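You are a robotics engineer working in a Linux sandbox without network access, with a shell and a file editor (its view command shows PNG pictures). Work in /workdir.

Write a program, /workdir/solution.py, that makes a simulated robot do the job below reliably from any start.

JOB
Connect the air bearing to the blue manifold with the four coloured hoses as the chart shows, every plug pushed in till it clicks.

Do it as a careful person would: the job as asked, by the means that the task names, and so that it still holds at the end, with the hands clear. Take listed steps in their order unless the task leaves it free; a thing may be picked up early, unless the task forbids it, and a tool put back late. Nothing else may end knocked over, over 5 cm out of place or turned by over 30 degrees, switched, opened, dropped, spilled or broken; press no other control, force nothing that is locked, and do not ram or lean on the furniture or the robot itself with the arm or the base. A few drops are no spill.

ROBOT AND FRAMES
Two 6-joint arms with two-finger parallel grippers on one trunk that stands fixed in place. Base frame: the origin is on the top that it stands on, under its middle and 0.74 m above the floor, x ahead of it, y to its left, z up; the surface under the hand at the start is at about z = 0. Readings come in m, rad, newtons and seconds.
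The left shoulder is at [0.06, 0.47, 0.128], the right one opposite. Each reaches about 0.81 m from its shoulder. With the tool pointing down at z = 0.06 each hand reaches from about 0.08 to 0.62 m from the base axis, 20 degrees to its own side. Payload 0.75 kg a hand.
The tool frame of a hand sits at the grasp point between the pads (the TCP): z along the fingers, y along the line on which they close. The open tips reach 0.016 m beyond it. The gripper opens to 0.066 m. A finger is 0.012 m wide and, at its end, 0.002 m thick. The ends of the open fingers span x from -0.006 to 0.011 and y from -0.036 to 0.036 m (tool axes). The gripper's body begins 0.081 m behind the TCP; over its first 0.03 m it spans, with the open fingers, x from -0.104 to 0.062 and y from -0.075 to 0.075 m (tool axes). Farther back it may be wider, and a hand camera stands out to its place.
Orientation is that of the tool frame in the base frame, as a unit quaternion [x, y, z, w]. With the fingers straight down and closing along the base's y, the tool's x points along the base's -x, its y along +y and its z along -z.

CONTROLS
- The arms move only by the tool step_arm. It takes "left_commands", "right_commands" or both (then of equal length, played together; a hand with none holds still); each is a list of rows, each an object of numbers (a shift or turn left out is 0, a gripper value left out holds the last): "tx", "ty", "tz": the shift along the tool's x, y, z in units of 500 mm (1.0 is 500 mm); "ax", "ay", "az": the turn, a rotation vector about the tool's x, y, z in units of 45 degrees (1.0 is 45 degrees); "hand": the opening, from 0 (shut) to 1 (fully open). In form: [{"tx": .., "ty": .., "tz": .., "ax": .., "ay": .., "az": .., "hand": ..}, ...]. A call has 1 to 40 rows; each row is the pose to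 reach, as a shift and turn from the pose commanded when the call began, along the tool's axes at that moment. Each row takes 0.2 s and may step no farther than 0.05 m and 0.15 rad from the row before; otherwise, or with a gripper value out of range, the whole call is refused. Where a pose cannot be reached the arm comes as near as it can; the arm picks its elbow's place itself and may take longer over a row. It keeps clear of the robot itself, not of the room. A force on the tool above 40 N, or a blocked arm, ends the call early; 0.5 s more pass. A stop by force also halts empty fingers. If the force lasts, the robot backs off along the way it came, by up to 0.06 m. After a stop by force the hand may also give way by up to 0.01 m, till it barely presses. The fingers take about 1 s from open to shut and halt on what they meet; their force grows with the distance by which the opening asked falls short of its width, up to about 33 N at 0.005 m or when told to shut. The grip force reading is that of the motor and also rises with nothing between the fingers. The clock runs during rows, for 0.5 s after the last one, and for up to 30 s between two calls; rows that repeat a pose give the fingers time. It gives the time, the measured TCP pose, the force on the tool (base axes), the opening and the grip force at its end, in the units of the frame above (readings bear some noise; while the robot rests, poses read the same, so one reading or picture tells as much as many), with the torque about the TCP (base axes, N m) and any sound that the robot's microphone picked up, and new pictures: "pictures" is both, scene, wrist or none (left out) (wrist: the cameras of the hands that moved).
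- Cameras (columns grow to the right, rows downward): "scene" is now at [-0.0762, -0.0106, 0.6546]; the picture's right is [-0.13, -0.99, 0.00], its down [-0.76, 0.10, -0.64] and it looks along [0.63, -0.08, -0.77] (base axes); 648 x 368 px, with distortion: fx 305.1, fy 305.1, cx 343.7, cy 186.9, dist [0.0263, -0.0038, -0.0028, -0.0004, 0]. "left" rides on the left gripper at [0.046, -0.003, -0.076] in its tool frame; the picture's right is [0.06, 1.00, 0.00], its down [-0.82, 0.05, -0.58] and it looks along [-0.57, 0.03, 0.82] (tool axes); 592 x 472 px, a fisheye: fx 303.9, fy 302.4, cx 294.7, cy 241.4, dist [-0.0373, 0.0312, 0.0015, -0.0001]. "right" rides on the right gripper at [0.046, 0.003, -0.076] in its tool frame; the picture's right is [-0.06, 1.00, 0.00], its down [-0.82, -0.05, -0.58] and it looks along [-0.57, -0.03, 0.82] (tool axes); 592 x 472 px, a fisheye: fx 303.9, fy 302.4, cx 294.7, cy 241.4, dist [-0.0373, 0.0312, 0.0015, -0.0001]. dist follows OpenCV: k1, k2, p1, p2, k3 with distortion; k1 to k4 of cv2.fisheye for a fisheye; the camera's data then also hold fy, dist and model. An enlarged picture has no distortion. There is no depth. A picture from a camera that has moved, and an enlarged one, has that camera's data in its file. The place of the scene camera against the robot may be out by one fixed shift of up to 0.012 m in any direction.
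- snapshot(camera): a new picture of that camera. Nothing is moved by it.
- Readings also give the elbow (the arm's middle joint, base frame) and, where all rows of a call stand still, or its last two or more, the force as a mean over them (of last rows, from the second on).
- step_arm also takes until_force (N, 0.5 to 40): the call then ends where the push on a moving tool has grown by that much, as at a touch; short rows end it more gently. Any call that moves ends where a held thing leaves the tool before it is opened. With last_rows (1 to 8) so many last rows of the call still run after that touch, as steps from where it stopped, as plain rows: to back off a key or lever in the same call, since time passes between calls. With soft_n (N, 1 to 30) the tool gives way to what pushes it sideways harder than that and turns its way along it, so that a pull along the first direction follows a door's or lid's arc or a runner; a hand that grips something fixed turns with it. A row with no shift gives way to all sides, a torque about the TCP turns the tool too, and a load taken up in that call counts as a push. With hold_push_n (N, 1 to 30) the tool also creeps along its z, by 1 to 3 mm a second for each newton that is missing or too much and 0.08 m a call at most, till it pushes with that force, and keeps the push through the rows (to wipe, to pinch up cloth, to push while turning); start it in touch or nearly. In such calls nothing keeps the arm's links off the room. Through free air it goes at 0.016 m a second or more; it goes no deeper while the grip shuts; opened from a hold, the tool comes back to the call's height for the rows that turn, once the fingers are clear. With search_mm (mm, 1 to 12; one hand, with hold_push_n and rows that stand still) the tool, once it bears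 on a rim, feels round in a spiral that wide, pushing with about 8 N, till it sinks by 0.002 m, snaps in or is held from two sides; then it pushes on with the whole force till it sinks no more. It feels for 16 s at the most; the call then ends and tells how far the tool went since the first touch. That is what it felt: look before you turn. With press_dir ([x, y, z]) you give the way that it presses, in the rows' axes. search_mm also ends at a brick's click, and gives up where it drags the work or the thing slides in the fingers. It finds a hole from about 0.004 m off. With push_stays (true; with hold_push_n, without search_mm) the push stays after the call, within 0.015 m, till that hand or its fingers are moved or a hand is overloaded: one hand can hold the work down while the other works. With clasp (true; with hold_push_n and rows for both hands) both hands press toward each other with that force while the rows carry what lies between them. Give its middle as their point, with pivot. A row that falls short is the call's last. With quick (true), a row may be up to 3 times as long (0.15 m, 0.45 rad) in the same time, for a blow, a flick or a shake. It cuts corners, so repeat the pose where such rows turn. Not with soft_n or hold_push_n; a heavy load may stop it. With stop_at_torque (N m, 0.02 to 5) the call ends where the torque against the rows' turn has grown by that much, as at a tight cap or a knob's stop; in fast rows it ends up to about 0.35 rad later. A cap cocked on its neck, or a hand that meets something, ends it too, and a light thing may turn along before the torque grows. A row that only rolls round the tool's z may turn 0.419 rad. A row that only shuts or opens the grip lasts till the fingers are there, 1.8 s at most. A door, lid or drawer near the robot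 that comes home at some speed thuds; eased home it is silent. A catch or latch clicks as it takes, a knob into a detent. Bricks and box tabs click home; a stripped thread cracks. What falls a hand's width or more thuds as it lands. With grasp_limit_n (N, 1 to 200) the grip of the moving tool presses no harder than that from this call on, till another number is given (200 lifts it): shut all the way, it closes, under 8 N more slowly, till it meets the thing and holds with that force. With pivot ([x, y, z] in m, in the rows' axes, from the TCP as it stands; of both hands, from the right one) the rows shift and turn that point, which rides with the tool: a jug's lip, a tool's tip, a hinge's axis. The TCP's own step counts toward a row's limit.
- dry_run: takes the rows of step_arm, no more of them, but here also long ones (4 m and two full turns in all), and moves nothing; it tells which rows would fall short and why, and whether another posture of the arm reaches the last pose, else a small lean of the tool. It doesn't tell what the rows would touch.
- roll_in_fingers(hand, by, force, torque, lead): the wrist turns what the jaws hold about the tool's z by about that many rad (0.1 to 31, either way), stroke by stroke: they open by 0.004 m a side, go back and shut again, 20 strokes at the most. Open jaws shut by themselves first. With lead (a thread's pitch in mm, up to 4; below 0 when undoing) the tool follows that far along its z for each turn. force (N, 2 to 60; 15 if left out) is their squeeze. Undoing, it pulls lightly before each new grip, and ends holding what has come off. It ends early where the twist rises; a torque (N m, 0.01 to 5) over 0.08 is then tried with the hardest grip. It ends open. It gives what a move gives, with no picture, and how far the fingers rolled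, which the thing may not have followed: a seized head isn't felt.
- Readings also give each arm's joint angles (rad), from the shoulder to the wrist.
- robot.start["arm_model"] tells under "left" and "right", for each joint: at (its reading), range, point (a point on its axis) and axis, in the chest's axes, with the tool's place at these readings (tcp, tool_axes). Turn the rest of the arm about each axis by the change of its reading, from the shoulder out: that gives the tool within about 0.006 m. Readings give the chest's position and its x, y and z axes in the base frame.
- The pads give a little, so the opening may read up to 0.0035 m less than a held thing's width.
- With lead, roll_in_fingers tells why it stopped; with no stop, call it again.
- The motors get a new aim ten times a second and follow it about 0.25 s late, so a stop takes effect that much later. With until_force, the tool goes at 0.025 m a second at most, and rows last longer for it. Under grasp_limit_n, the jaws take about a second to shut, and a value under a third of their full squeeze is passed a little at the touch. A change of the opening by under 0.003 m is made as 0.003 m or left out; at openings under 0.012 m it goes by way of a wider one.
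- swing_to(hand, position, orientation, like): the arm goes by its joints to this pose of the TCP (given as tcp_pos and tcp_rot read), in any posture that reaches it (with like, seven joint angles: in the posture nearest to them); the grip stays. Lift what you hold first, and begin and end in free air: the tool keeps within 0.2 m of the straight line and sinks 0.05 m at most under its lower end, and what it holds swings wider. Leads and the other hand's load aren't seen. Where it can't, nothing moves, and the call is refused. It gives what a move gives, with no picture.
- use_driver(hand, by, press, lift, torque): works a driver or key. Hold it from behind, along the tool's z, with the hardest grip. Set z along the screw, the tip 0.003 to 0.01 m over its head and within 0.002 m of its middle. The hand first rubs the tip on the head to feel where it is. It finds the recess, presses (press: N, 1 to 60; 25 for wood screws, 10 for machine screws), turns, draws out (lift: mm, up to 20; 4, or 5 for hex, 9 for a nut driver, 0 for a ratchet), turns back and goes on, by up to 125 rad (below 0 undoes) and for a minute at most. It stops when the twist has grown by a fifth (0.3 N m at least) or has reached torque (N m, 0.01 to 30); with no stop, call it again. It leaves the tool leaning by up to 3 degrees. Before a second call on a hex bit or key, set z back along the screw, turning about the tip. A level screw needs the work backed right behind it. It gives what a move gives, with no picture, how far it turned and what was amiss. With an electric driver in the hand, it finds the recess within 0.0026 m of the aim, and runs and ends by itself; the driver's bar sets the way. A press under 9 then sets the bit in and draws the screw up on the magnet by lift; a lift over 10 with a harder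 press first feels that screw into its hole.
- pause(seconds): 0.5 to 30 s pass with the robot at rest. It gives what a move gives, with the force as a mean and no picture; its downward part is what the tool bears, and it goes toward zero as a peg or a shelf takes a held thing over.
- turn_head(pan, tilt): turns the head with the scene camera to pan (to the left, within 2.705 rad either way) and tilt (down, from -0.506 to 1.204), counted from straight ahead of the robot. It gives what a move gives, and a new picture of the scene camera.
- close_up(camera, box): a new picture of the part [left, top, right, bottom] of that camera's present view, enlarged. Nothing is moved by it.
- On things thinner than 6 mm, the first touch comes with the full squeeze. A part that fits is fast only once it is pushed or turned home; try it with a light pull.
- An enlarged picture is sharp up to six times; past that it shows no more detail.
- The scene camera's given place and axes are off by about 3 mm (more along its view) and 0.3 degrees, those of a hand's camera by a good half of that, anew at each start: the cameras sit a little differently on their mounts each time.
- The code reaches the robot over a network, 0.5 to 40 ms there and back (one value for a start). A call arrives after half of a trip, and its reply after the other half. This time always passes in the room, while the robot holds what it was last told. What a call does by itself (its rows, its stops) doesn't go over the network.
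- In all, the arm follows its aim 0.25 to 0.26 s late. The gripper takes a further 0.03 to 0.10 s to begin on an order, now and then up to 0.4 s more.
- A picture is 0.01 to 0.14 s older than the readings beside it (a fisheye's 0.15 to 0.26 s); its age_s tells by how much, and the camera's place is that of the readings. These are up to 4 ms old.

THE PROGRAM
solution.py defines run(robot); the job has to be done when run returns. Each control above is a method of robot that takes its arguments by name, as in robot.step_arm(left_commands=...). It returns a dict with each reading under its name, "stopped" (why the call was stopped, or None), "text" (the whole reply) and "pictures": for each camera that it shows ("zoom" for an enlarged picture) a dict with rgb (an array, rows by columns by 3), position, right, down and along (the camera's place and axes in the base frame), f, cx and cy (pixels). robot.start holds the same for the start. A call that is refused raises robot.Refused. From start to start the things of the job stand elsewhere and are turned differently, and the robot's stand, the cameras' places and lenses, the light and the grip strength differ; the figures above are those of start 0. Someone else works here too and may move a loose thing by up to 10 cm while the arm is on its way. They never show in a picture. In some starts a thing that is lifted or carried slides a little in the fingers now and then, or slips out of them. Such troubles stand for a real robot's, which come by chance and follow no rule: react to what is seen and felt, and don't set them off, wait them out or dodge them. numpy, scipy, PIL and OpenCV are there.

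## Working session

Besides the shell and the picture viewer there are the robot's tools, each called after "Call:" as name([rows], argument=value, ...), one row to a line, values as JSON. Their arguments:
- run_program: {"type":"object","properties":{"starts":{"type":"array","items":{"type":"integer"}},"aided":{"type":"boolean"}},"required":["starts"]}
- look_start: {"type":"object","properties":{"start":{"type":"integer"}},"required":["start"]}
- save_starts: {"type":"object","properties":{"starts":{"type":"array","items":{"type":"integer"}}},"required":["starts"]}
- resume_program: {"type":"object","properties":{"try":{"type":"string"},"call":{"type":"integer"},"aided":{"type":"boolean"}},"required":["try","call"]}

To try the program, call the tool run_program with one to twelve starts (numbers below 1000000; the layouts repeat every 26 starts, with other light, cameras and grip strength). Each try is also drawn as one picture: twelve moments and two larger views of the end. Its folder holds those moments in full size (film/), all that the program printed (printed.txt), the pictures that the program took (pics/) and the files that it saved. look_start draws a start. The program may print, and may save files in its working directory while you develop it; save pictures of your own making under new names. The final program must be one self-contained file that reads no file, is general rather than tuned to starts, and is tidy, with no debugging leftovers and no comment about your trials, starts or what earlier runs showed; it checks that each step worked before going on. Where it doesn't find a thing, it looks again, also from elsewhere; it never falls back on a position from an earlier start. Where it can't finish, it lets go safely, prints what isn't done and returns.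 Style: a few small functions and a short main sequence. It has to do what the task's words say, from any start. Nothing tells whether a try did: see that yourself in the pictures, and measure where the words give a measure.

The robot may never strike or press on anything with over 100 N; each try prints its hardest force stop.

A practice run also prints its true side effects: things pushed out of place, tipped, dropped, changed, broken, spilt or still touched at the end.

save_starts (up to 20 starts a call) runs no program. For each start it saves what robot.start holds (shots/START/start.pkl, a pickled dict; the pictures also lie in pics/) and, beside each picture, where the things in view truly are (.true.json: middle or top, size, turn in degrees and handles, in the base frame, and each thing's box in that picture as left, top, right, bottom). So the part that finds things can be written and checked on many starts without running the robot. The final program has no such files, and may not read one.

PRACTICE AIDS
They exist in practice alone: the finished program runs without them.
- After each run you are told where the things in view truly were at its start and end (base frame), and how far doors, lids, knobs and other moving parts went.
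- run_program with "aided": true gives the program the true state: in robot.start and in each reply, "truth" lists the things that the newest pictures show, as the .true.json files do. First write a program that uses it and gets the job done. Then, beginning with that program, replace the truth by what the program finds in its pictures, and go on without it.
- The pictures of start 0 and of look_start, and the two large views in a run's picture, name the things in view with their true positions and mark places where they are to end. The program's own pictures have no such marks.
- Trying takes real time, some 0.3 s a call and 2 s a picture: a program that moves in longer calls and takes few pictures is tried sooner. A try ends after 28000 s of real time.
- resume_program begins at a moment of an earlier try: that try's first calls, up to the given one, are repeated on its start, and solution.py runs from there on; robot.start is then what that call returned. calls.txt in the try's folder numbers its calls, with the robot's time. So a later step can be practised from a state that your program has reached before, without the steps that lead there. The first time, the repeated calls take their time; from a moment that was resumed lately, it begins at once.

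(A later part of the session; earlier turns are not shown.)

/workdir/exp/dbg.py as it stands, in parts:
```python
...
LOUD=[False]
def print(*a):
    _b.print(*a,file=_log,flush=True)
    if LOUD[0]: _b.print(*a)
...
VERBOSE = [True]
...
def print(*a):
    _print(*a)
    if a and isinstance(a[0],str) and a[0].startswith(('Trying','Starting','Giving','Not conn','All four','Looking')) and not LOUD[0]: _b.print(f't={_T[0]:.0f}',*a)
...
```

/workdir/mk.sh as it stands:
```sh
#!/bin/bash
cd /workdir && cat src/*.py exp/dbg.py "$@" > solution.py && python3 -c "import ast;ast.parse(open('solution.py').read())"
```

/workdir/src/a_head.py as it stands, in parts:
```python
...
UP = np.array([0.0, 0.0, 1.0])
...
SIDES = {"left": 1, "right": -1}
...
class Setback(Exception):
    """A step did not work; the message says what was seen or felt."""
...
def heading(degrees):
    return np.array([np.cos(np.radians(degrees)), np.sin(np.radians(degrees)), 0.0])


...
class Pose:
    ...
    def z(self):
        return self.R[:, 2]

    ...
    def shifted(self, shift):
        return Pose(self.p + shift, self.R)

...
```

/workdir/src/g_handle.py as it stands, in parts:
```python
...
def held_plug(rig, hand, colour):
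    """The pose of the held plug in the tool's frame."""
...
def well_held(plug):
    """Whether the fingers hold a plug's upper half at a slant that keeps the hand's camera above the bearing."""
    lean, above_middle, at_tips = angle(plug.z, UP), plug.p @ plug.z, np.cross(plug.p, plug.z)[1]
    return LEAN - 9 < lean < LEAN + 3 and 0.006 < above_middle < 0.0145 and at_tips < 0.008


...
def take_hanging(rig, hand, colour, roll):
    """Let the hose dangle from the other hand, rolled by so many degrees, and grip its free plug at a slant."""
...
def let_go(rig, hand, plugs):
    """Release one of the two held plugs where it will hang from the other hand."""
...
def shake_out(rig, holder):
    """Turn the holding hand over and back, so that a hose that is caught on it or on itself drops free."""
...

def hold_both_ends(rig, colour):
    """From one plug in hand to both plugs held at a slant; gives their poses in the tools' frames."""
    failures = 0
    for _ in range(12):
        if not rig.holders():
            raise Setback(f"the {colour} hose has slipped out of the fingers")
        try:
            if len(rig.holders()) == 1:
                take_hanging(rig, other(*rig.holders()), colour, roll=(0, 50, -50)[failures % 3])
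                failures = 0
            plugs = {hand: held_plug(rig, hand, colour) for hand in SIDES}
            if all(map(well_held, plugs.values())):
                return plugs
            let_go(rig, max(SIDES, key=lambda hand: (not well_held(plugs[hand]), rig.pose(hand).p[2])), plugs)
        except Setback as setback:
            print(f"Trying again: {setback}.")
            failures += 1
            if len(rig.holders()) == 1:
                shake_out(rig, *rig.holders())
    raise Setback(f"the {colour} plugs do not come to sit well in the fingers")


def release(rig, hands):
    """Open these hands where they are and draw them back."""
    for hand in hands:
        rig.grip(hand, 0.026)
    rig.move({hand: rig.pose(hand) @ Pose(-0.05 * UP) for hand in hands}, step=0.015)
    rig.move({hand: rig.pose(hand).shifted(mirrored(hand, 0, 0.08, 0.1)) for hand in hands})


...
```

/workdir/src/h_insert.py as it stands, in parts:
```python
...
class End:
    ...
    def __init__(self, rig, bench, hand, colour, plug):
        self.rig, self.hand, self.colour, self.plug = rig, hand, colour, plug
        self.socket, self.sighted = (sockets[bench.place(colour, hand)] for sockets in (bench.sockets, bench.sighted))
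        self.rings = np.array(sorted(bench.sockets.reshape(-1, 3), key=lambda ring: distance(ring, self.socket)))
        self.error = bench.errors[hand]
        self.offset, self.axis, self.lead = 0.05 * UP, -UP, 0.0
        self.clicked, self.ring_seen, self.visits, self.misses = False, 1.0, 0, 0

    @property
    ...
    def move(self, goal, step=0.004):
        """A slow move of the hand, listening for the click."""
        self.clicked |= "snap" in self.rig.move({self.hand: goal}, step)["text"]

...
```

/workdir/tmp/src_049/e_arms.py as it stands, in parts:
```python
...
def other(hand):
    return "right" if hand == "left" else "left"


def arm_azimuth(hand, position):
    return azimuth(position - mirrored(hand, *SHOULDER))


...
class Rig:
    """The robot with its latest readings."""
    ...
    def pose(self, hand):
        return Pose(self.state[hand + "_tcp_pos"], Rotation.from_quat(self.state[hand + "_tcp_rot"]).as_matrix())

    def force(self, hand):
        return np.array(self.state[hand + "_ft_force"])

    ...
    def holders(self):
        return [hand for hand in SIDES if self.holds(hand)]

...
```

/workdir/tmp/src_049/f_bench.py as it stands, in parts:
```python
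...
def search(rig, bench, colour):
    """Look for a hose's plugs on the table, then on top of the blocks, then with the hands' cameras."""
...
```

```bash
cd /workdir; grep -c snap runs/052_start*/log.txt | grep -v ":8"; grep -h ">>" runs/052_start*/log.txt | sed 's/[0-9.]\+/N/g' | sort | uniq -c; python3 - <<'E'
import re
t=0
for l in open('runs/052_start2634/log.txt'):
    m=re.match(r't=([\d.]+)',l)
    if m: t=float(m[1])
    if t>1130: break
    if l.startswith('====='): print('\n'+l.strip(),end=' ')
    m=re.search(r'held_plug (\w)\w+ p \[(.*?)\] z \[(.*?)\] lean (\d+) above (.*) ok (\w+)',l)
    if m: print(f'{m[1]}[L{m[4]} a{float(m[5]):.0f} r{float(m[3].split()[1])*57:.0f}{"" if m[6]=="True" else " NO"}]',end=' ')
    if 'hose_aside' in l: print('as',l.split()[1],end=' ')
    m=re.search(r'find_plug \[(.*?)\] \[(.*?)\]',l)
    if m: z=[float(x) for x in m[2].split()]; print(f'({z[0]:.1f},{z[1]:.1f})',end='')
    if l.startswith(('Trying','Starting')): print(f't={t:.0f}',l[13:30].strip())
    if 'grip' in l and ' 0.06' in l: print('open',l.split()[1],end='\n   ')
E
```

```text
runs/052_start2653/log.txt:7
      1    >> step_arm ["left hand out of reach, approached as far as the arm can: row N (row N: the arm can't take that pose from this posture; short by N m and N rad)"]
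     95    >> step_arm ['heard: snap']
      2    >> step_arm ['left hand out of reach, approached as far as the arm can: row N (row N: joint N at its end (N is at the shoulder); short by N m and N rad)']

===== red (-0.6,-0.8)(-0.6,-0.8)(-0.6,-0.8)(-0.6,-0.8)(-0.6,-0.8)l[L86 a-1 r-1 NO] (-0.2,0.1)as -46 (-0.2,0.2)(-0.2,0.3)(-0.2,0.3)l[L90 a-0 r-1 NO] r[L54 a7 r1 NO] open left
   r[L54 a7 r1 NO] (0.1,-0.5)as -8 (0.1,-0.5)(0.1,-0.5)(0.1,-0.5)l[L45 a9 r2] r[L54 a7 r1 NO] open right
   l[L46 a9 r2] (-0.4,0.1)as -80 (-0.3,-0.1)(-0.3,0.0)(-0.4,0.0)t=76 the hand pushes
l[L45 a9 r1] (-0.2,0.2)as -22 (-0.1,0.3)(-0.1,0.3)(-0.1,0.3)(-0.1,0.3)(-0.1,0.3)l[L46 a9 r1] r[L63 a12 r6 NO] open right
   l[L46 a9 r1] (-0.4,0.0)as -87 (-0.3,-0.0)(-0.4,0.1)t=132 the red plug is
l[L46 a10 r1] (-0.2,0.2)as -27 (-0.1,0.3)(-0.1,0.3)(-0.1,0.3)(-0.1,0.3)l[L45 a9 r0] r[L59 a12 r8 NO] open right
   l[L46 a9 r0] (-0.4,0.0)as -84 (-0.3,-0.0)(-0.4,0.1)(-0.3,0.2)t=185 the hand pushes
l[L46 a10 r0] (-0.1,0.3)as -70 (-0.2,0.3)(-0.1,0.3)(-0.1,0.3)l[L46 a9 r0] r[L62 a11 r7 NO] open right
   l[L46 a10 r0] (-0.3,0.1)as -76 (-0.3,-0.0)(-0.4,0.0)(-0.4,0.1)t=237 the hand pushes
l[L46 a10 r0] (-0.1,0.3)as -72 (-0.2,0.2)(-0.1,0.3)(-0.1,0.3)l[L46 a9 r-0] r[L56 a9 r7 NO] open right
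   l[L47 a10 r0] (-0.4,0.0)as -84 (-0.3,-0.0)(-0.4,0.0)(-0.3,0.1)t=290 the hand pushes
l[L46 a10 r0] (-0.2,0.2)as -22 (-0.1,0.2)(-0.1,0.3)(-0.1,0.3)l[L46 a10 r-0] r[L56 a10 r0 NO] open right
   t=334 : the red plugs d

===== red (0.7,0.6)(0.7,0.6)(0.7,0.6)l[L74 a2 r-0 NO] (0.1,0.2)as 44 (-0.0,0.5)(-0.0,0.7)(-0.0,0.7)(-0.0,0.7)(-0.0,0.7)l[L73 a3 r-0 NO] r[L30 a8 r-0 NO] open left
   r[L29 a7 r0 NO] (0.4,-0.1)as 80 (0.4,0.0)(0.4,-0.0)(0.4,-0.1)t=395 the hand pushes
r[L29 a8 r-0 NO] (0.4,0.2)as 19 (0.4,0.3)t=427 the hand pushes
r[L30 a8 r-0 NO] (0.2,-0.3)as 72 (0.2,-0.3)(0.2,-0.3)(0.2,-0.3)l[L46 a9 r-0] r[L34 a7 r0 NO] open right
   l[L47 a9 r0] (0.2,0.1)as 52 (-0.0,0.2)(0.1,0.7)(0.1,0.7)(0.1,0.7)(0.1,0.7)l[L47 a9 r0] r[L32 a8 r-0 NO] open right
   l[L50 a10 r0] (0.2,0.1)as 45 (0.1,0.2)(0.1,0.7)(0.1,0.7)(0.1,0.7)l[L47 a10 r0] r[L30 a13 r1 NO] open right
   l[L48 a9 r0] (0.3,0.3)as 63 (0.1,0.3)(0.1,0.7)(0.1,0.7)(0.1,0.7)(0.1,0.7)l[L48 a10 r0] r[L29 a13 r0 NO] open right
   l[L49 a10 r0] (0.2,0.2)as 54 (0.1,0.3)(0.1,0.7)(0.1,0.7)(0.1,0.7)l[L48 a10 r0] r[L25 a10 r-1 NO] open right
   l[L50 a10 r0] (0.2,0.2)as 54 (0.1,0.5)(0.1,0.8)(0.1,0.8)l[L48 a10 r1] r[L34 a8 r-0 NO] open right
   l[L47 a10 r0] (0.1,0.1)as 42 (-0.0,0.4)(0.1,0.7)(0.1,0.7)(0.1,0.7)l[L48 a10 r0] r[L30 a11 r1 NO] open right
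   l[L47 a10 r0] (0.2,0.2)as 48 (-0.0,0.2)(0.1,0.2)(0.1,0.7)(0.1,0.7)(0.1,0.7)l[L49 a10 r0] r[L13 a10 r-0 NO] open right
   l[L49 a10 r0] (0.3,-0.1)as 68 (-0.2,0.0)(-0.2,0.7)(-0.1,0.8)t=625 the red plug is
t=642 : the red plugs d

===== red (-0.2,1.0)(-0.2,1.0)(-0.1,0.9)(-0.2,0.9)l[L70 a1 r0 NO] t=680 the red plug is
l[L72 a1 r-0 NO] t=709 the red plug is
l[L73 a1 r-0 NO] t=738 the red plug is
l[L73 a2 r-0 NO] (-0.8,0.1)as -82 (-0.7,0.4)(-0.7,0.4)(-0.7,0.4)(-0.7,0.4)l[L73 a2 r-0 NO] r[L46 a10 r2] open left
   r[L46 a9 r2] (0.4,-0.2)as 42 (0.6,0.0)(0.5,0.5)t=794 the hand pushes
r[L47 a10 r2] (0.1,-0.2)as -26 t=826 the red plug is
r[L47 a10 r2] (0.7,-0.1)as 10 (0.7,-0.1)(0.6,-0.1)(0.6,-0.1)t=861 the hand pushes
r[L48 a10 r2] (0.4,-0.2)as 34 (0.6,0.1)(0.4,0.6)t=894 the hand pushes
r[L48 a10 r2] (0.1,-0.2)as -36 (0.3,-0.2)(0.2,-0.0)(0.1,0.7)t=929 the hand pushes
r[L48 a10 r1] (0.6,-0.1)as 17 (0.7,-0.1)(0.7,-0.1)(0.7,-0.1)t=964 the hand pushes
r[L48 a11 r1] (0.4,-0.1)as 39 (0.5,0.5)t=996 the hand pushes
r[L48 a11 r1] (0.1,-0.0)as -36 (0.2,0.1)(-0.3,0.6)t=1029 the hand pushes
t=1047 : the red plugs d

===== red (0.4,0.9)(0.4,0.9)(0.4,0.9)r[L86 a-5 r0 NO] (0.1,-0.2)as 45 (0.2,-0.7)(0.2,-0.7)(0.1,-0.7)(0.2,-0.7)l[L45 a9 r-0] r[L87 a-5 r0 NO] open right
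   l[L45 a8 r-0] (-0.7,0.2)as -41 (-0.5,0.6)(-0.5,0.6)(-0.5,0.6)(-0.5,0.6)l[L49 a8 r-0] r[L46 a9 r2] 
```

```bash
cd /workdir && python3 - <<'E'
p='src/g_handle.py'; s=open(p).read()
old=s[s.index('def hold_both_ends'):s.index('def release')]
new='''def hold_both_ends(rig, colour):
    """From one plug in hand to both plugs held at a slant; gives their poses in the tools' frames.

    A holder is rolled another way after one missed or two poor grips on the plug that hangs from it.
    """
    faults = dict.fromkeys(SIDES, 0)
    for _ in range(12):
        if not rig.holders():
            raise Setback(f"the {colour} hose has slipped out of the fingers")
        holder = rig.holders()[0]
        try:
            if len(rig.holders()) == 1:
                take_hanging(rig, other(holder), colour, roll=(0, 50, -50)[faults[holder] // 2 % 3])
            plugs = {hand: held_plug(rig, hand, colour) for hand in SIDES}
            if all(map(well_held, plugs.values())):
                return plugs
            let_go(rig, max(SIDES, key=lambda hand: (not well_held(plugs[hand]), rig.pose(hand).p[2])), plugs)
            faults[holder] += 1
        except Setback as setback:
            print(f"Trying again: {setback}.")
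            faults[holder] += 2
            if len(rig.holders()) == 1:
                shake_out(rig, *rig.holders())
    raise Setback(f"the {colour} plugs do not come to sit well in the fingers")


'''
open(p,'w').write(s.replace(old,new))
E
python3 plog.py 052_start2653 | grep "^ [lr] t" | grep -v SNAP | cut -c1-420 | grep -- "-1[4-9]|"; python3 plog.py 052_start2652 red | tail -3 | cut -c1-500
```

```text
 r t=143.7 E(4,1,45): (-0,1,-10|0,1|6,-23) F9 (-0,1,-10|0,2|6,-24) F11 (-0,1,-11|0,1|5,-27) F14 (-0,0,-11|0,-0|5,-26) F18 (-0,1,-12|-0,0|5,-23) F14 (-0,0,-12|0,-1|4,-22) F18 LOCr[-5,8,-10] (-0,-1,-16|-0,-3|1,-22) F6 F-1 LOCr[-4,8,-11] (0,-3,-16|0,-5|2,-27)
 r t=120.2 E(4,-2,41): (0,1,-9|1,-1|6,22) F11 (0,1,-10|1,-1|6,23) F14 (-0,1,-10|0,-1|6,24) F18 (-0,1,-10|0,-1|6,26) F19 (-0,2,-10|-0,1|4,6) F21 (-0,3,-11|-1,2|4,-2) F19 (0,1,-12|1,-1|5,23) F23 (0,2,-12|1,-0|5,27) F23 (-0,1,-12|1,-1|4,25) SNAP F5 F-0
t=143.3 p62  unseated []
t=143.3 p64  search [([0.194, -0.268, 0.008], 108), ([0.256, -0.25, 0.008], 108)]
```

```bash
cd /workdir && sed -n '/^t=143.7/,/^t=17/p' runs/052_start2653/log.txt | grep "^t=\|look\|grip" | cut -c1-140 | tail -12; awk '$2>155 && $2<170' runs/052_start2653/calls.txt; cat exp/e49.py
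```

```text
t=154.7 r [ 0.425 -0.03   0.048] err [-0.3  1.2  1.6] 0.3° F [0.8, 1.6, 18.4] op 0.0146 q [ 0.92  0.75 -1.48]
    look right off [ -0.1  -1.1 -15.9] tilt [-0.1 -2.6] q [0.11] E [-2.2  4.   1. ] lean 48 p [ 5.2 -1.6  5.8]
t=157.8 r [ 0.425 -0.031  0.047] err [ -2.7  -4.1 -15.7] 1.2° F [-5.5, -1.5, 6.5] op 0.0146 q [ 0.88  0.78 -1.44]
t=159.2 r [ 0.425 -0.032  0.047] err [-1.3 -2.8 -9.9] 1.0° F [-3.1, -0.3, -1.2] op 0.0146 q [ 0.85  0.79 -1.42]
    look right off [  0.   -3.  -16.3] tilt [ 0.5 -4.8] q [0.22] E [-2.7  4.1  0.6] lean 49 p [ 5.6 -1.7  6. ]
    grip left 0.0257 0.1
    grip right 0.0257 0.2
t=164.1 l [0.354 0.128 0.093] err [ 0.1 -0.8 -7. ] 0.6° F [7.8, -6.3, -4.6] op 0.0257 q [ 1.11  0.72 -1.67]
t=164.1 r [ 0.425 -0.065  0.072] err [ -1.5  -0.2 -11.8] 1.5° F [10.0, 7.5, -4.5] op 0.0257 q [ 0.82  0.87 -1.4 ]
t=165.6 l [0.353 0.212 0.19 ] err [-1.6  4.5 -2.9] 0.5° F [0.7, -2.0, -6.6] op 0.0257 q [ 0.88  1.05 -1.49]
t=165.6 r [ 0.427 -0.147  0.173] err [ 1.9 -1.6  0.4] 0.3° F [7.0, 3.6, -2.9] op 0.0257 q [ 0.74  1.12 -1.36]
t=172.9 r [ 0.286 -0.363  0.271] err [-1.4 -2.1  0.7] 0.5° F [1.4, 0.5, 5.9] op 0.0656 q [-0.    1.7   1.14]
155 157.8 s step_arm
156 159.2 s step_arm
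157 159.2 s close_up
158 159.3 s snapshot
159 161.5 s step_arm
160 162.5 s step_arm
161 164.1 s step_arm
162 165.6 s step_arm
163 167.4 s swing_to
164 169.0 s swing_to
165 169.0 s close_up
166 169.1 s close_up
167 169.2 s close_up

_which=[COLOURS[np.random.default_rng().integers(4)]]
_con=Hose.connect
def _con2(self,rig,bench):
    _con(self,rig,bench)
    if _which and self.colour==_which[0]:
        _which.pop()
        e=self.ends[np.random.default_rng().integers(2)]
        e.look(); ok=e.withdraw(even_if_caught=True)
        print('Looking: PULLED',self.colour,e.hand,ok)
        rig.move({e.hand: rig.pose(e.hand).shifted(mirrored(e.hand,-0.01,0.04,0.02))})
Hose.connect=_con2
```

```bash
cd /workdir && cat > exp/e50.py <<'E'

def run(robot):
    LOUD[0]=False; VERBOSE[0]=False
    rig=Rig(robot)
    for hand in ('right','left'):
        z0=rig.pose(hand).p[2]; out=[]
        for k in range(16):
            r=rig.move({hand: rig.pose(hand).shifted(UP*0.004)},0.004)
            heard=[l for l in r['text'].split('\n') if 'heard' in l]
            out.append(f"{(rig.pose(hand).p[2]-z0)*1000:.1f}mm/{rig.force(hand)[2]:.0f}N{heard or ''}")
            if rig.pose(hand).p[2]-z0>0.016: break
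        _b.print(hand,' '.join(out))
E
./mk.sh exp/e50.py
```

```text
(no output)
```

Call:
resume_program(try="052_start2653", call=156)

```text
start 2653: the program crashed; ended at 171 s after 12 calls; force stops 1, the hardest at 40 N; side effects: ab red a is still touched; ab red b is still touched; picture: runs/053_start2653/film.png
truly, at the start (base frame, m): blue test hose middle [0.467, 0.248, 0.004]; blue hose plug middle [0.402, 0.181, 0.008], turned 146.0 degrees; blue hose plug middle [0.457, 0.15, 0.008], turned 150.0 degrees; yellow test hose middle [0.288, -0.36, 0.004]; yellow hose plug middle [0.292, -0.263, 0.008], turned 155.0 degrees; yellow hose plug middle [0.351, -0.287, 0.008], turned -17.0 degrees; red test hose middle [0.151, 0.172, 0.004]; red hose plug middle [0.15, 0.076, 0.008], turned 19.0 degrees; red hose plug middle [0.21, 0.096, 0.008], turned -163.0 degrees; green test hose middle [0.476, -0.362, 0.004]; green hose plug middle [0.45, -0.268, 0.008], turned 172.0 degrees; green hose plug middle [0.514, -0.273, 0.008], turned 169.0 degrees; hose chart middle [0.635, 0.073, 0.133], turned -80.0 degrees
truly, at the end (base frame, m): blue test hose middle [0.467, 0.248, 0.004]; blue hose plug middle [0.402, 0.181, 0.008], turned 146.0 degrees; blue hose plug middle [0.457, 0.15, 0.008], turned 150.0 degrees; yellow test hose middle [0.288, -0.36, 0.004]; yellow hose plug middle [0.292, -0.263, 0.008], turned 155.0 degrees; yellow hose plug middle [0.351, -0.287, 0.008], turned -17.0 degrees; red test hose middle [0.398, 0.026, 0.13]; red hose plug middle [0.349, 0.085, 0.046], turned 169.0 degrees; red hose plug middle [0.432, -0.037, 0.047], turned 152.0 degrees; green test hose middle [0.476, -0.362, 0.004]; green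 hose plug middle [0.45, -0.268, 0.008], turned 172.0 degrees; green hose plug middle [0.514, -0.273, 0.008], turned 169.0 degrees; hose chart middle [0.635, 0.073, 0.133], turned -80.0 degrees
Traceback (most recent call last):
  File "solution.py", line 1206, in run
    r=rig.move({hand: rig.pose(hand).shifted(UP*0.004)},0.004)
  File "solution.py", line 1144, in _dbg_move
    r = _move(self, goals, *a, **k)
  File "solution.py", line 549, in move
    raise Setback(f"a move was stopped ({reply['stopped']})")
<run_path>.Setback: a move was stopped (stopped in row 2 (right hand): the force on the tool passed its limit at 40 N (the readings are from after the stop); the commanded pose is now the measured one)
```

```bash
cd /workdir && cat > exp/e50.py <<'E'

def run(robot):
    LOUD[0]=False; VERBOSE[0]=False
    rig=Rig(robot)
    for hand in ('right','left'):
        z0=rig.pose(hand).p[2]; out=[]
        for k in range(20):
            pose=rig.pose(hand); outward=heading(arm_azimuth(hand,pose.p))
            try: r=rig.move({hand: pose.shifted(rig.force(hand)*[1e-4,1e-4,0]+0.003*(UP+0.3*outward))},0.004)
            except Setback: out.append('STOP'); break
            heard=[l for l in r['text'].split('\n') if 'heard' in l]
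            out.append(f"{(rig.pose(hand).p[2]-z0)*1000:.1f}mm/{rig.force(hand)[2]:.0f}N{heard or ''}")
            if rig.pose(hand).p[2]-z0>0.02: break
        _b.print(hand,' '.join(out))
E
./mk.sh exp/e50.py
```

```text
(no output)
```

Call:
resume_program(try="052_start2653", call=156)

```text
start 2653: the program ran to its end; ended at 184 s after 26 calls; force stops 0; side effects: ab red a is still touched; ab red b is still touched; picture: runs/054_start2653/film.png
truly, at the start (base frame, m): blue test hose middle [0.467, 0.248, 0.004]; blue hose plug middle [0.402, 0.181, 0.008], turned 146.0 degrees; blue hose plug middle [0.457, 0.15, 0.008], turned 150.0 degrees; yellow test hose middle [0.288, -0.36, 0.004]; yellow hose plug middle [0.292, -0.263, 0.008], turned 155.0 degrees; yellow hose plug middle [0.351, -0.287, 0.008], turned -17.0 degrees; red test hose middle [0.151, 0.172, 0.004]; red hose plug middle [0.15, 0.076, 0.008], turned 19.0 degrees; red hose plug middle [0.21, 0.096, 0.008], turned -163.0 degrees; green test hose middle [0.476, -0.362, 0.004]; green hose plug middle [0.45, -0.268, 0.008], turned 172.0 degrees; green hose plug middle [0.514, -0.273, 0.008], turned 169.0 degrees; hose chart middle [0.635, 0.073, 0.133], turned -80.0 degrees
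truly, at the end (base frame, m): blue test hose middle [0.467, 0.248, 0.004]; blue hose plug middle [0.457, 0.15, 0.008], turned 150.0 degrees; yellow test hose middle [0.288, -0.36, 0.004]; yellow hose plug middle [0.292, -0.263, 0.008], turned 155.0 degrees; yellow hose plug middle [0.351, -0.287, 0.008], turned -17.0 degrees; red test hose middle [0.403, 0.03, 0.156]; red hose plug middle [0.353, 0.081, 0.067], turned 171.0 degrees; red hose plug middle [0.434, -0.029, 0.075], turned 155.0 degrees; green test hose middle [0.476, -0.362, 0.004]; green hose plug middle [0.45, -0.268, 0.008], turned 172.0 degrees; green hose plug middle [0.514, -0.273, 0.008], turned 169.0 degrees; hose chart middle [0.635, 0.073, 0.133], turned -80.0 degrees
right 0.1mm/-3N 0.1mm/-4N 0.1mm/-7N 0.2mm/-10N 0.5mm/-13N 1.3mm/-11N 1.8mm/-14N 2.9mm/-14N 5.8mm/-8N 7.2mm/-9N 8.1mm/-11N 15.7mm/-6N['heard: pop'] 19.7mm/-8N 23.1mm/-7N
left 0.0mm/0N 0.1mm/0N 0.2mm/-1N 0.3mm/-3N 0.4mm/-6N 0.6mm/-7N 0.7mm/-9N 1.4mm/-9N 2.6mm/-9N 3.8mm/-10N 9.6mm/-6N 22.1mm/-1N['heard: pop']
```

```bash
cd /workdir && ./mk.sh && awk 'length>120{print FILENAME": "FNR}' src/*.py; tail -3 solution.py
```

```text
def _rv2(self):
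    print('=====',self.colour,'revisit'); print('Looking: revisit',self.colour,self.hand); _rv(self)
End.revisit=_rv2
```

Call:
run_program(starts=[2712,2738,2764,2790,2816,2842,2696,2678,2679])

```text
start 2712: the program ran to its end; ended at 607 s after 585 calls; force stops 0; side effects: none; picture: runs/055_start2712/film.png
truly, at the start (base frame, m): blue test hose middle [0.369, 0.256, 0.004]; blue hose plug middle [0.3, 0.188, 0.008], turned 142.0 degrees; blue hose plug middle [0.358, 0.16, 0.008], turned 153.0 degrees; yellow test hose middle [0.115, -0.3, 0.004]; yellow hose plug middle [0.081, -0.21, 0.008], turned 178.0 degrees; yellow hose plug middle [0.144, -0.208, 0.008], turned 6.0 degrees; red test hose middle [0.22, 0.053, 0.027]; red hose plug middle [0.128, 0.029, 0.008], turned -37.0 degrees; red hose plug middle [0.18, -0.013, 0.008], turned -28.0 degrees; green test hose middle [0.349, -0.361, 0.004]; green hose plug middle [0.32, -0.268, 0.008], turned 174.0 degrees; green hose plug middle [0.384, -0.27, 0.008], turned 171.0 degrees; hose chart middle [0.529, -0.03, 0.133], turned -92.0 degrees
truly, at the end (base frame, m): blue test hose middle [0.307, -0.023, 0.133]; blue hose plug middle [0.291, -0.085, 0.046], turned -5.0 degrees; blue hose plug middle [0.333, 0.035, 0.046], turned 12.0 degrees; yellow test hose middle [0.244, -0.024, 0.131]; yellow hose plug middle [0.291, 0.035, 0.046], turned 150.0 degrees; yellow hose plug middle [0.207, -0.085, 0.046], turned 168.0 degrees; red test hose middle [0.261, -0.047, 0.074]; red hose plug middle [0.249, 0.035, 0.046], turned -165.0 degrees; red hose plug middle [0.333, -0.085, 0.046], turned 138.0 degrees; green test hose middle [0.221, -0.026, 0.133]; green hose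 plug middle [0.207, 0.035, 0.046], turned 148.0 degrees; green hose plug middle [0.249, -0.085, 0.046], turned 168.0 degrees
t=607 All four hoses are connected.

start 2738: the program ran to its end; ended at 594 s after 585 calls; force stops 0; side effects: none; picture: runs/055_start2738/film.png
truly, at the start (base frame, m): blue test hose middle [0.369, 0.256, 0.004]; blue hose plug middle [0.3, 0.188, 0.008], turned 142.0 degrees; blue hose plug middle [0.358, 0.16, 0.008], turned 153.0 degrees; yellow test hose middle [0.115, -0.3, 0.004]; yellow hose plug middle [0.081, -0.21, 0.008], turned 178.0 degrees; yellow hose plug middle [0.144, -0.208, 0.008], turned 6.0 degrees; red test hose middle [0.22, 0.053, 0.027]; red hose plug middle [0.128, 0.029, 0.008], turned -37.0 degrees; red hose plug middle [0.18, -0.013, 0.008], turned -28.0 degrees; green test hose middle [0.349, -0.361, 0.004]; green hose plug middle [0.32, -0.268, 0.008], turned 174.0 degrees; green hose plug middle [0.384, -0.27, 0.008], turned 171.0 degrees; hose chart middle [0.529, -0.03, 0.133], turned -92.0 degrees
truly, at the end (base frame, m): blue test hose middle [0.322, -0.027, 0.133]; blue hose plug middle [0.333, 0.035, 0.046], turned 167.0 degrees; blue hose plug middle [0.291, -0.085, 0.046], turned 155.0 degrees; yellow test hose middle [0.246, -0.024, 0.132]; yellow hose plug middle [0.291, 0.035, 0.046], turned 140.0 degrees; yellow hose plug middle [0.207, -0.085, 0.046], turned 175.0 degrees; red test hose middle [0.26, -0.046, 0.075]; red hose plug middle [0.249, 0.035, 0.046], turned -165.0 degrees; red hose plug middle [0.333, -0.085, 0.046], turned 137.0 degrees; green test hose middle [0.219, -0.026, 0.133]; green hose plug middle [0.207, 0.035, 0.046], turned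 146.0 degrees; green hose plug middle [0.249, -0.085, 0.046], turned 167.0 degrees
t=594 All four hoses are connected.

start 2764: the program ran to its end; ended at 624 s after 604 calls; force stops 0; side effects: none; picture: runs/055_start2764/film.png
truly, at the start (base frame, m): blue test hose middle [0.369, 0.256, 0.004]; blue hose plug middle [0.3, 0.188, 0.008], turned 142.0 degrees; blue hose plug middle [0.358, 0.16, 0.008], turned 153.0 degrees; yellow test hose middle [0.115, -0.3, 0.004]; yellow hose plug middle [0.081, -0.21, 0.008], turned 178.0 degrees; yellow hose plug middle [0.144, -0.208, 0.008], turned 6.0 degrees; red test hose middle [0.22, 0.053, 0.027]; red hose plug middle [0.128, 0.029, 0.008], turned -37.0 degrees; red hose plug middle [0.18, -0.013, 0.008], turned -28.0 degrees; green test hose middle [0.349, -0.361, 0.004]; green hose plug middle [0.32, -0.268, 0.008], turned 174.0 degrees; green hose plug middle [0.384, -0.27, 0.008], turned 171.0 degrees; hose chart middle [0.529, -0.03, 0.133], turned -92.0 degrees
truly, at the end (base frame, m): blue test hose middle [0.319, -0.027, 0.133]; blue hose plug middle [0.333, 0.035, 0.046], turned 171.0 degrees; blue hose plug middle [0.291, -0.085, 0.046], turned 167.0 degrees; yellow test hose middle [0.257, -0.026, 0.13]; yellow hose plug middle [0.207, -0.085, 0.046], turned 12.0 degrees; yellow hose plug middle [0.291, 0.035, 0.046], turned 19.0 degrees; red test hose middle [0.263, -0.047, 0.074]; red hose plug middle [0.249, 0.035, 0.046], turned -170.0 degrees; red hose plug middle [0.333, -0.085, 0.046], turned 136.0 degrees; green test hose middle [0.222, -0.026, 0.133]; green hose plug middle [0.207, 0.035, 0.046], turned 150.0 degrees; green hose plug middle [0.249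, -0.085, 0.046], turned 168.0 degrees
t=624 All four hoses are connected.

start 2790: the program ran to its end; ended at 628 s after 614 calls; force stops 0; side effects: none; picture: runs/055_start2790/film.png
truly, at the start (base frame, m): blue test hose middle [0.369, 0.256, 0.004]; blue hose plug middle [0.3, 0.188, 0.008], turned 142.0 degrees; blue hose plug middle [0.358, 0.16, 0.008], turned 153.0 degrees; yellow test hose middle [0.115, -0.3, 0.004]; yellow hose plug middle [0.081, -0.21, 0.008], turned 178.0 degrees; yellow hose plug middle [0.144, -0.208, 0.008], turned 6.0 degrees; red test hose middle [0.22, 0.053, 0.027]; red hose plug middle [0.128, 0.029, 0.008], turned -37.0 degrees; red hose plug middle [0.18, -0.013, 0.008], turned -28.0 degrees; green test hose middle [0.349, -0.361, 0.004]; green hose plug middle [0.32, -0.268, 0.008], turned 174.0 degrees; green hose plug middle [0.384, -0.27, 0.008], turned 171.0 degrees; hose chart middle [0.529, -0.03, 0.133], turned -92.0 degrees
truly, at the end (base frame, m): blue test hose middle [0.305, -0.022, 0.133]; blue hose plug middle [0.291, -0.085, 0.046], turned 11.0 degrees; blue hose plug middle [0.333, 0.035, 0.046], turned 18.0 degrees; yellow test hose middle [0.246, -0.024, 0.131]; yellow hose plug middle [0.291, 0.035, 0.046], turned 145.0 degrees; yellow hose plug middle [0.207, -0.085, 0.046], turned 173.0 degrees; red test hose middle [0.263, -0.048, 0.073]; red hose plug middle [0.249, 0.035, 0.046], turned -168.0 degrees; red hose plug middle [0.333, -0.085, 0.046], turned 138.0 degrees; green test hose middle [0.222, -0.024, 0.133]; green hose plug middle [0.207, 0.035, 0.046], turned 146.0 degrees; green hose plug middle [0.249, -0.085, 0.046], turned 166.0 degrees
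t=628 All four hoses are connected.

start 2816: the program ran to its end; ended at 649 s after 641 calls; force stops 0; side effects: none; picture: runs/055_start2816/film.png
truly, at the start (base frame, m): blue test hose middle [0.369, 0.256, 0.004]; blue hose plug middle [0.3, 0.188, 0.008], turned 142.0 degrees; blue hose plug middle [0.358, 0.16, 0.008], turned 153.0 degrees; yellow test hose middle [0.115, -0.3, 0.004]; yellow hose plug middle [0.081, -0.21, 0.008], turned 178.0 degrees; yellow hose plug middle [0.144, -0.208, 0.008], turned 6.0 degrees; red test hose middle [0.22, 0.053, 0.027]; red hose plug middle [0.128, 0.029, 0.008], turned -37.0 degrees; red hose plug middle [0.18, -0.013, 0.008], turned -28.0 degrees; green test hose middle [0.349, -0.361, 0.004]; green hose plug middle [0.32, -0.268, 0.008], turned 174.0 degrees; green hose plug middle [0.384, -0.27, 0.008], turned 171.0 degrees; hose chart middle [0.529, -0.03, 0.133], turned -92.0 degrees
truly, at the end (base frame, m): blue test hose middle [0.322, -0.028, 0.133]; blue hose plug middle [0.333, 0.035, 0.046], turned 159.0 degrees; blue hose plug middle [0.291, -0.085, 0.046], turned 150.0 degrees; yellow test hose middle [0.245, -0.024, 0.131]; yellow hose plug middle [0.291, 0.035, 0.046], turned 141.0 degrees; yellow hose plug middle [0.207, -0.085, 0.046], turned 173.0 degrees; red test hose middle [0.262, -0.047, 0.075]; red hose plug middle [0.249, 0.035, 0.046], turned -160.0 degrees; red hose plug middle [0.333, -0.085, 0.046], turned 140.0 degrees; green test hose middle [0.221, -0.025, 0.133]; green hose plug middle [0.207, 0.035, 0.046], turned 142.0 degrees; green hose plug middle [0.249, -0.085, 0.046], turned 157.0 degrees
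t=452 Looking: revisit blue right
t=649 All four hoses are connected.

start 2842: the program ran to its end; ended at 639 s after 633 calls; force stops 0; side effects: none; picture: runs/055_start2842/film.png
truly, at the start (base frame, m): blue test hose middle [0.369, 0.256, 0.004]; blue hose plug middle [0.3, 0.188, 0.008], turned 142.0 degrees; blue hose plug middle [0.358, 0.16, 0.008], turned 153.0 degrees; yellow test hose middle [0.115, -0.3, 0.004]; yellow hose plug middle [0.081, -0.21, 0.008], turned 178.0 degrees; yellow hose plug middle [0.145, -0.208, 0.008], turned 6.0 degrees; red test hose middle [0.22, 0.053, 0.027]; red hose plug middle [0.128, 0.029, 0.008], turned -37.0 degrees; red hose plug middle [0.18, -0.013, 0.008], turned -28.0 degrees; green test hose middle [0.349, -0.36, 0.004]; green hose plug middle [0.32, -0.268, 0.008], turned 174.0 degrees; green hose plug middle [0.384, -0.27, 0.008], turned 171.0 degrees
truly, at the end (base frame, m): blue test hose middle [0.321, -0.026, 0.133]; blue hose plug middle [0.333, 0.035, 0.046], turned 167.0 degrees; blue hose plug middle [0.291, -0.085, 0.046], turned 153.0 degrees; yellow test hose middle [0.245, -0.024, 0.131]; yellow hose plug middle [0.291, 0.035, 0.046], turned 139.0 degrees; yellow hose plug middle [0.207, -0.085, 0.046], turned 169.0 degrees; red test hose middle [0.262, -0.046, 0.076]; red hose plug middle [0.249, 0.035, 0.046], turned -170.0 degrees; red hose plug middle [0.333, -0.085, 0.046], turned 133.0 degrees; green test hose middle [0.221, -0.026, 0.133]; green hose plug middle [0.207, 0.035, 0.046], turned 145.0 degrees; green hose plug middle [0.249, -0.085, 0.046], turned 168.0 degrees
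t=639 All four hoses are connected.

start 2696: the program ran to its end; ended at 655 s after 583 calls; force stops 0; side effects: none; picture: runs/055_start2696/film.png
truly, at the start (base frame, m): blue test hose middle [0.298, 0.245, 0.004]; blue hose plug middle [0.329, 0.15, 0.008], turned -145.0 degrees; blue hose plug middle [0.388, 0.203, 0.008], turned -136.0 degrees; yellow test hose middle [0.232, -0.392, 0.004]; yellow hose plug middle [0.187, -0.306, 0.008], turned -175.0 degrees; yellow hose plug middle [0.251, -0.297, 0.008], turned 12.0 degrees; red test hose middle [0.215, 0.306, 0.009]; red hose plug middle [0.193, 0.226, 0.01], turned -169.0 degrees; red hose plug middle [0.219, 0.217, 0.008], turned 177.0 degrees; green test hose middle [0.475, -0.33, 0.004]; green hose plug middle [0.437, -0.24, 0.008], turned 180.0 degrees; green hose plug middle [0.501, -0.236, 0.008], turned 176.0 degrees; hose chart middle [0.586, 0.092, 0.133], turned -98.0 degrees
truly, at the end (base frame, m): blue test hose middle [0.352, 0.03, 0.133]; blue hose plug middle [0.341, -0.035, 0.046], turned -75.0 degrees; blue hose plug middle [0.383, 0.085, 0.046], turned -17.0 degrees; yellow test hose middle [0.291, 0.028, 0.131]; yellow hose plug middle [0.341, 0.085, 0.046], turned 159.0 degrees; yellow hose plug middle [0.257, -0.035, 0.046], turned 152.0 degrees; red test hose middle [0.336, 0.023, 0.131]; red hose plug middle [0.299, 0.085, 0.046], turned -174.0 degrees; red hose plug middle [0.383, -0.035, 0.046], turned -168.0 degrees; green test hose middle [0.264, 0.023, 0.132]; green hose plug middle [0.257, 0.085, 0.046], turned 163.0 degrees; green hose plug middle [0.299, -0.035, 0.046], turned 152.0 degrees
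t=36 Trying again: the red plug is not where it was expected.
t=65 Trying again: the red plug is not where it was expected.
t=361 Trying again: the hand pushes the blue hose away.
t=654 All four hoses are connected.

start 2678: the program ran to its end; ended at 583 s after 571 calls; force stops 0; side effects: none; picture: runs/055_start2678/film.png
truly, at the start (base frame, m): blue test hose middle [0.381, 0.255, 0.006]; blue hose plug middle [0.427, 0.172, 0.008], turned 36.0 degrees; blue hose plug middle [0.459, 0.204, 0.008], turned 37.0 degrees; yellow test hose middle [0.245, -0.347, 0.004]; yellow hose plug middle [0.189, -0.268, 0.008], turned -167.0 degrees; yellow hose plug middle [0.251, -0.25, 0.008], turned 20.0 degrees; red test hose middle [0.312, 0.272, 0.006]; red hose plug middle [0.251, 0.196, 0.008], turned 161.0 degrees; red hose plug middle [0.317, 0.174, 0.008], turned 164.0 degrees; green test hose middle [0.389, -0.305, 0.004]; green hose plug middle [0.372, -0.21, 0.008], turned 161.0 degrees; green hose plug middle [0.435, -0.22, 0.008], turned 163.0 degrees; hose chart middle [0.617, -0.01, 0.133], turned -88.0 degrees
truly, at the end (base frame, m): blue test hose middle [0.353, 0.029, 0.133]; blue hose plug middle [0.341, -0.035, 0.046], turned 8.0 degrees; blue hose plug middle [0.383, 0.085, 0.046], turned 20.0 degrees; yellow test hose middle [0.307, 0.026, 0.13]; yellow hose plug middle [0.257, -0.035, 0.046], turned 13.0 degrees; yellow hose plug middle [0.341, 0.085, 0.046], turned 20.0 degrees; red test hose middle [0.349, 0.025, 0.131]; red hose plug middle [0.299, 0.085, 0.046], turned 170.0 degrees; red hose plug middle [0.383, -0.035, 0.046], turned 166.0 degrees; green test hose middle [0.268, 0.023, 0.133];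 green hose plug middle [0.257, 0.085, 0.046], turned 163.0 degrees; green hose plug middle [0.299, -0.035, 0.046], turned 168.0 degrees
t=583 All four hoses are connected.

start 2679: the program ran to its end; ended at 696 s after 614 calls; force stops 0; side effects: none; picture: runs/055_start2679/film.png
truly, at the start (base frame, m): blue test hose middle [0.467, 0.248, 0.004]; blue hose plug middle [0.402, 0.181, 0.008], turned 146.0 degrees; blue hose plug middle [0.457, 0.15, 0.008], turned 150.0 degrees; yellow test hose middle [0.288, -0.36, 0.004]; yellow hose plug middle [0.292, -0.263, 0.008], turned 155.0 degrees; yellow hose plug middle [0.351, -0.287, 0.008], turned -17.0 degrees; red test hose middle [0.151, 0.172, 0.004]; red hose plug middle [0.15, 0.076, 0.008], turned 19.0 degrees; red hose plug middle [0.21, 0.096, 0.008], turned -163.0 degrees; green test hose middle [0.476, -0.362, 0.004]; green hose plug middle [0.45, -0.268, 0.008], turned 172.0 degrees; green hose plug middle [0.514, -0.273, 0.008], turned 169.0 degrees; hose chart middle [0.635, 0.073, 0.133], turned -80.0 degrees
truly, at the end (base frame, m): blue test hose middle [0.42, 0.026, 0.133]; blue hose plug middle [0.433, 0.085, 0.046], turned 173.0 degrees; blue hose plug middle [0.391, -0.035, 0.046], turned 156.0 degrees; yellow test hose middle [0.375, 0.013, 0.117]; yellow hose plug middle [0.307, -0.035, 0.046], turned 85.0 degrees; yellow hose plug middle [0.391, 0.085, 0.046], turned -14.0 degrees; red test hose middle [0.378, 0.025, 0.13]; red hose plug middle [0.433, -0.035, 0.046], turned 14.0 degrees; red hose plug middle [0.349, 0.085, 0.046], turned 26.0 degrees; green test hose middle [0.333, 0.026, 0.134]; green hose plug middle [0.349, -0.035, 0.046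], turned 8.0 degrees; green hose plug middle [0.307, 0.085, 0.046], turned 41.0 degrees
t=178 Trying again: the hand pushes the yellow hose away.
t=229 Trying again: the hand pushes the yellow hose away.
t=263 Trying again: the hand pushes the yellow hose away.
t=696 All four hoses are connected.
```

```bash
cd /workdir && python3 - <<'E'
p='src/h_insert.py'; s=open(p).read()
s=s.replace("""        self.clicked, self.ring_seen, self.visits, self.misses = False, 1.0, 0, 0
""","""        self.clicked, self.ring_seen = False, 1.0
        self.visits, self.misses = 0, 0  # returns to the standing plug: all, and those in a row that found no plug
""")
open(p,'w').write(s)
E
cat src/*.py > solution.py && cp solution.py tmp/clean_056.py && cp -r src tmp/src_056 && python3 - <<'E'
import ast,re,builtins
s=open('/workdir/solution.py').read(); t=ast.parse(s)
defs=[n.name for n in ast.walk(t) if isinstance(n,(ast.FunctionDef,ast.ClassDef))]
print('unused:',[d for d in defs if len(re.findall(r'\b'+d+r'\b',s))<2 and not d.startswith('__')])
consts=re.findall(r'^([A-Z_, ]+) =',s,re.M)
print('unused consts:',[c for l in consts for c in l.replace(' ','').split(',') if len(re.findall(r'\b'+c+r'\b',s))<2])
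print('lines',s.count('\n'),'max',max(map(len,s.split('\n'))),'longest fn',sorted(((n.end_lineno-n.lineno+1,n.name) for n in ast.walk(t) if isinstance(n,ast.FunctionDef)),reverse=True)[:4])
E
grep -n -i "open(\|truth\|debug\|start [0-9]\|trial\|layout\|TODO\|imwrite\|pickle" solution.py; grep -n "print(" solution.py; grep -n "#" solution.py | grep -v -- "-----"
```

```text
unused: ['run']
unused consts: []
lines 1119 max 120 longest fn [(36, 'fit_outline'), (26, 'take_hanging'), (25, 'pick_up'), (24, 'hold_both_ends')]
633:            print(f"Looking again: {setback}.")
826:            print(f"Trying again: {setback}.")
1024:                print(f"Trying again: {setback}.")
1054:            print(f"Trying again: {setback}.")
1117:            print(f"Starting over: {setback}.")
1119:    print("Not connected: " + ", ".join(missing) if missing else "All four hoses are connected.")
10:# Plug outlines as (distance from the body's middle towards the tip, radius).
14:PATCH = (0.62, 0.66)  # the part of the table that one picture is searched for plugs in
18:PARKED = [0.09, -0.41, 0.0, 1.67, 0.0, 1.89, -0.61]  # joint angles of an arm that is out of the way
19:LEAN = 48  # degrees between the fingers and a plug that is held for pushing in
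20:HOLD = 0.0065  # how far above the middle of its body such a plug is held
607:        self.errors = {hand: Pose() for hand in SIDES}  # how far each hand's camera sees the sockets off these places
767:    # The tool stays rolled a little against the plug, so that the hose passes beside the hand's housing.
868:        self.visits, self.misses = 0, 0  # returns to the standing plug: all, and those in a row that found no plug
1009:        self.press(max(-0.001 * rig.force(hand)[2], 0), steer=0)  # an arm that has just risen still strains upward
```

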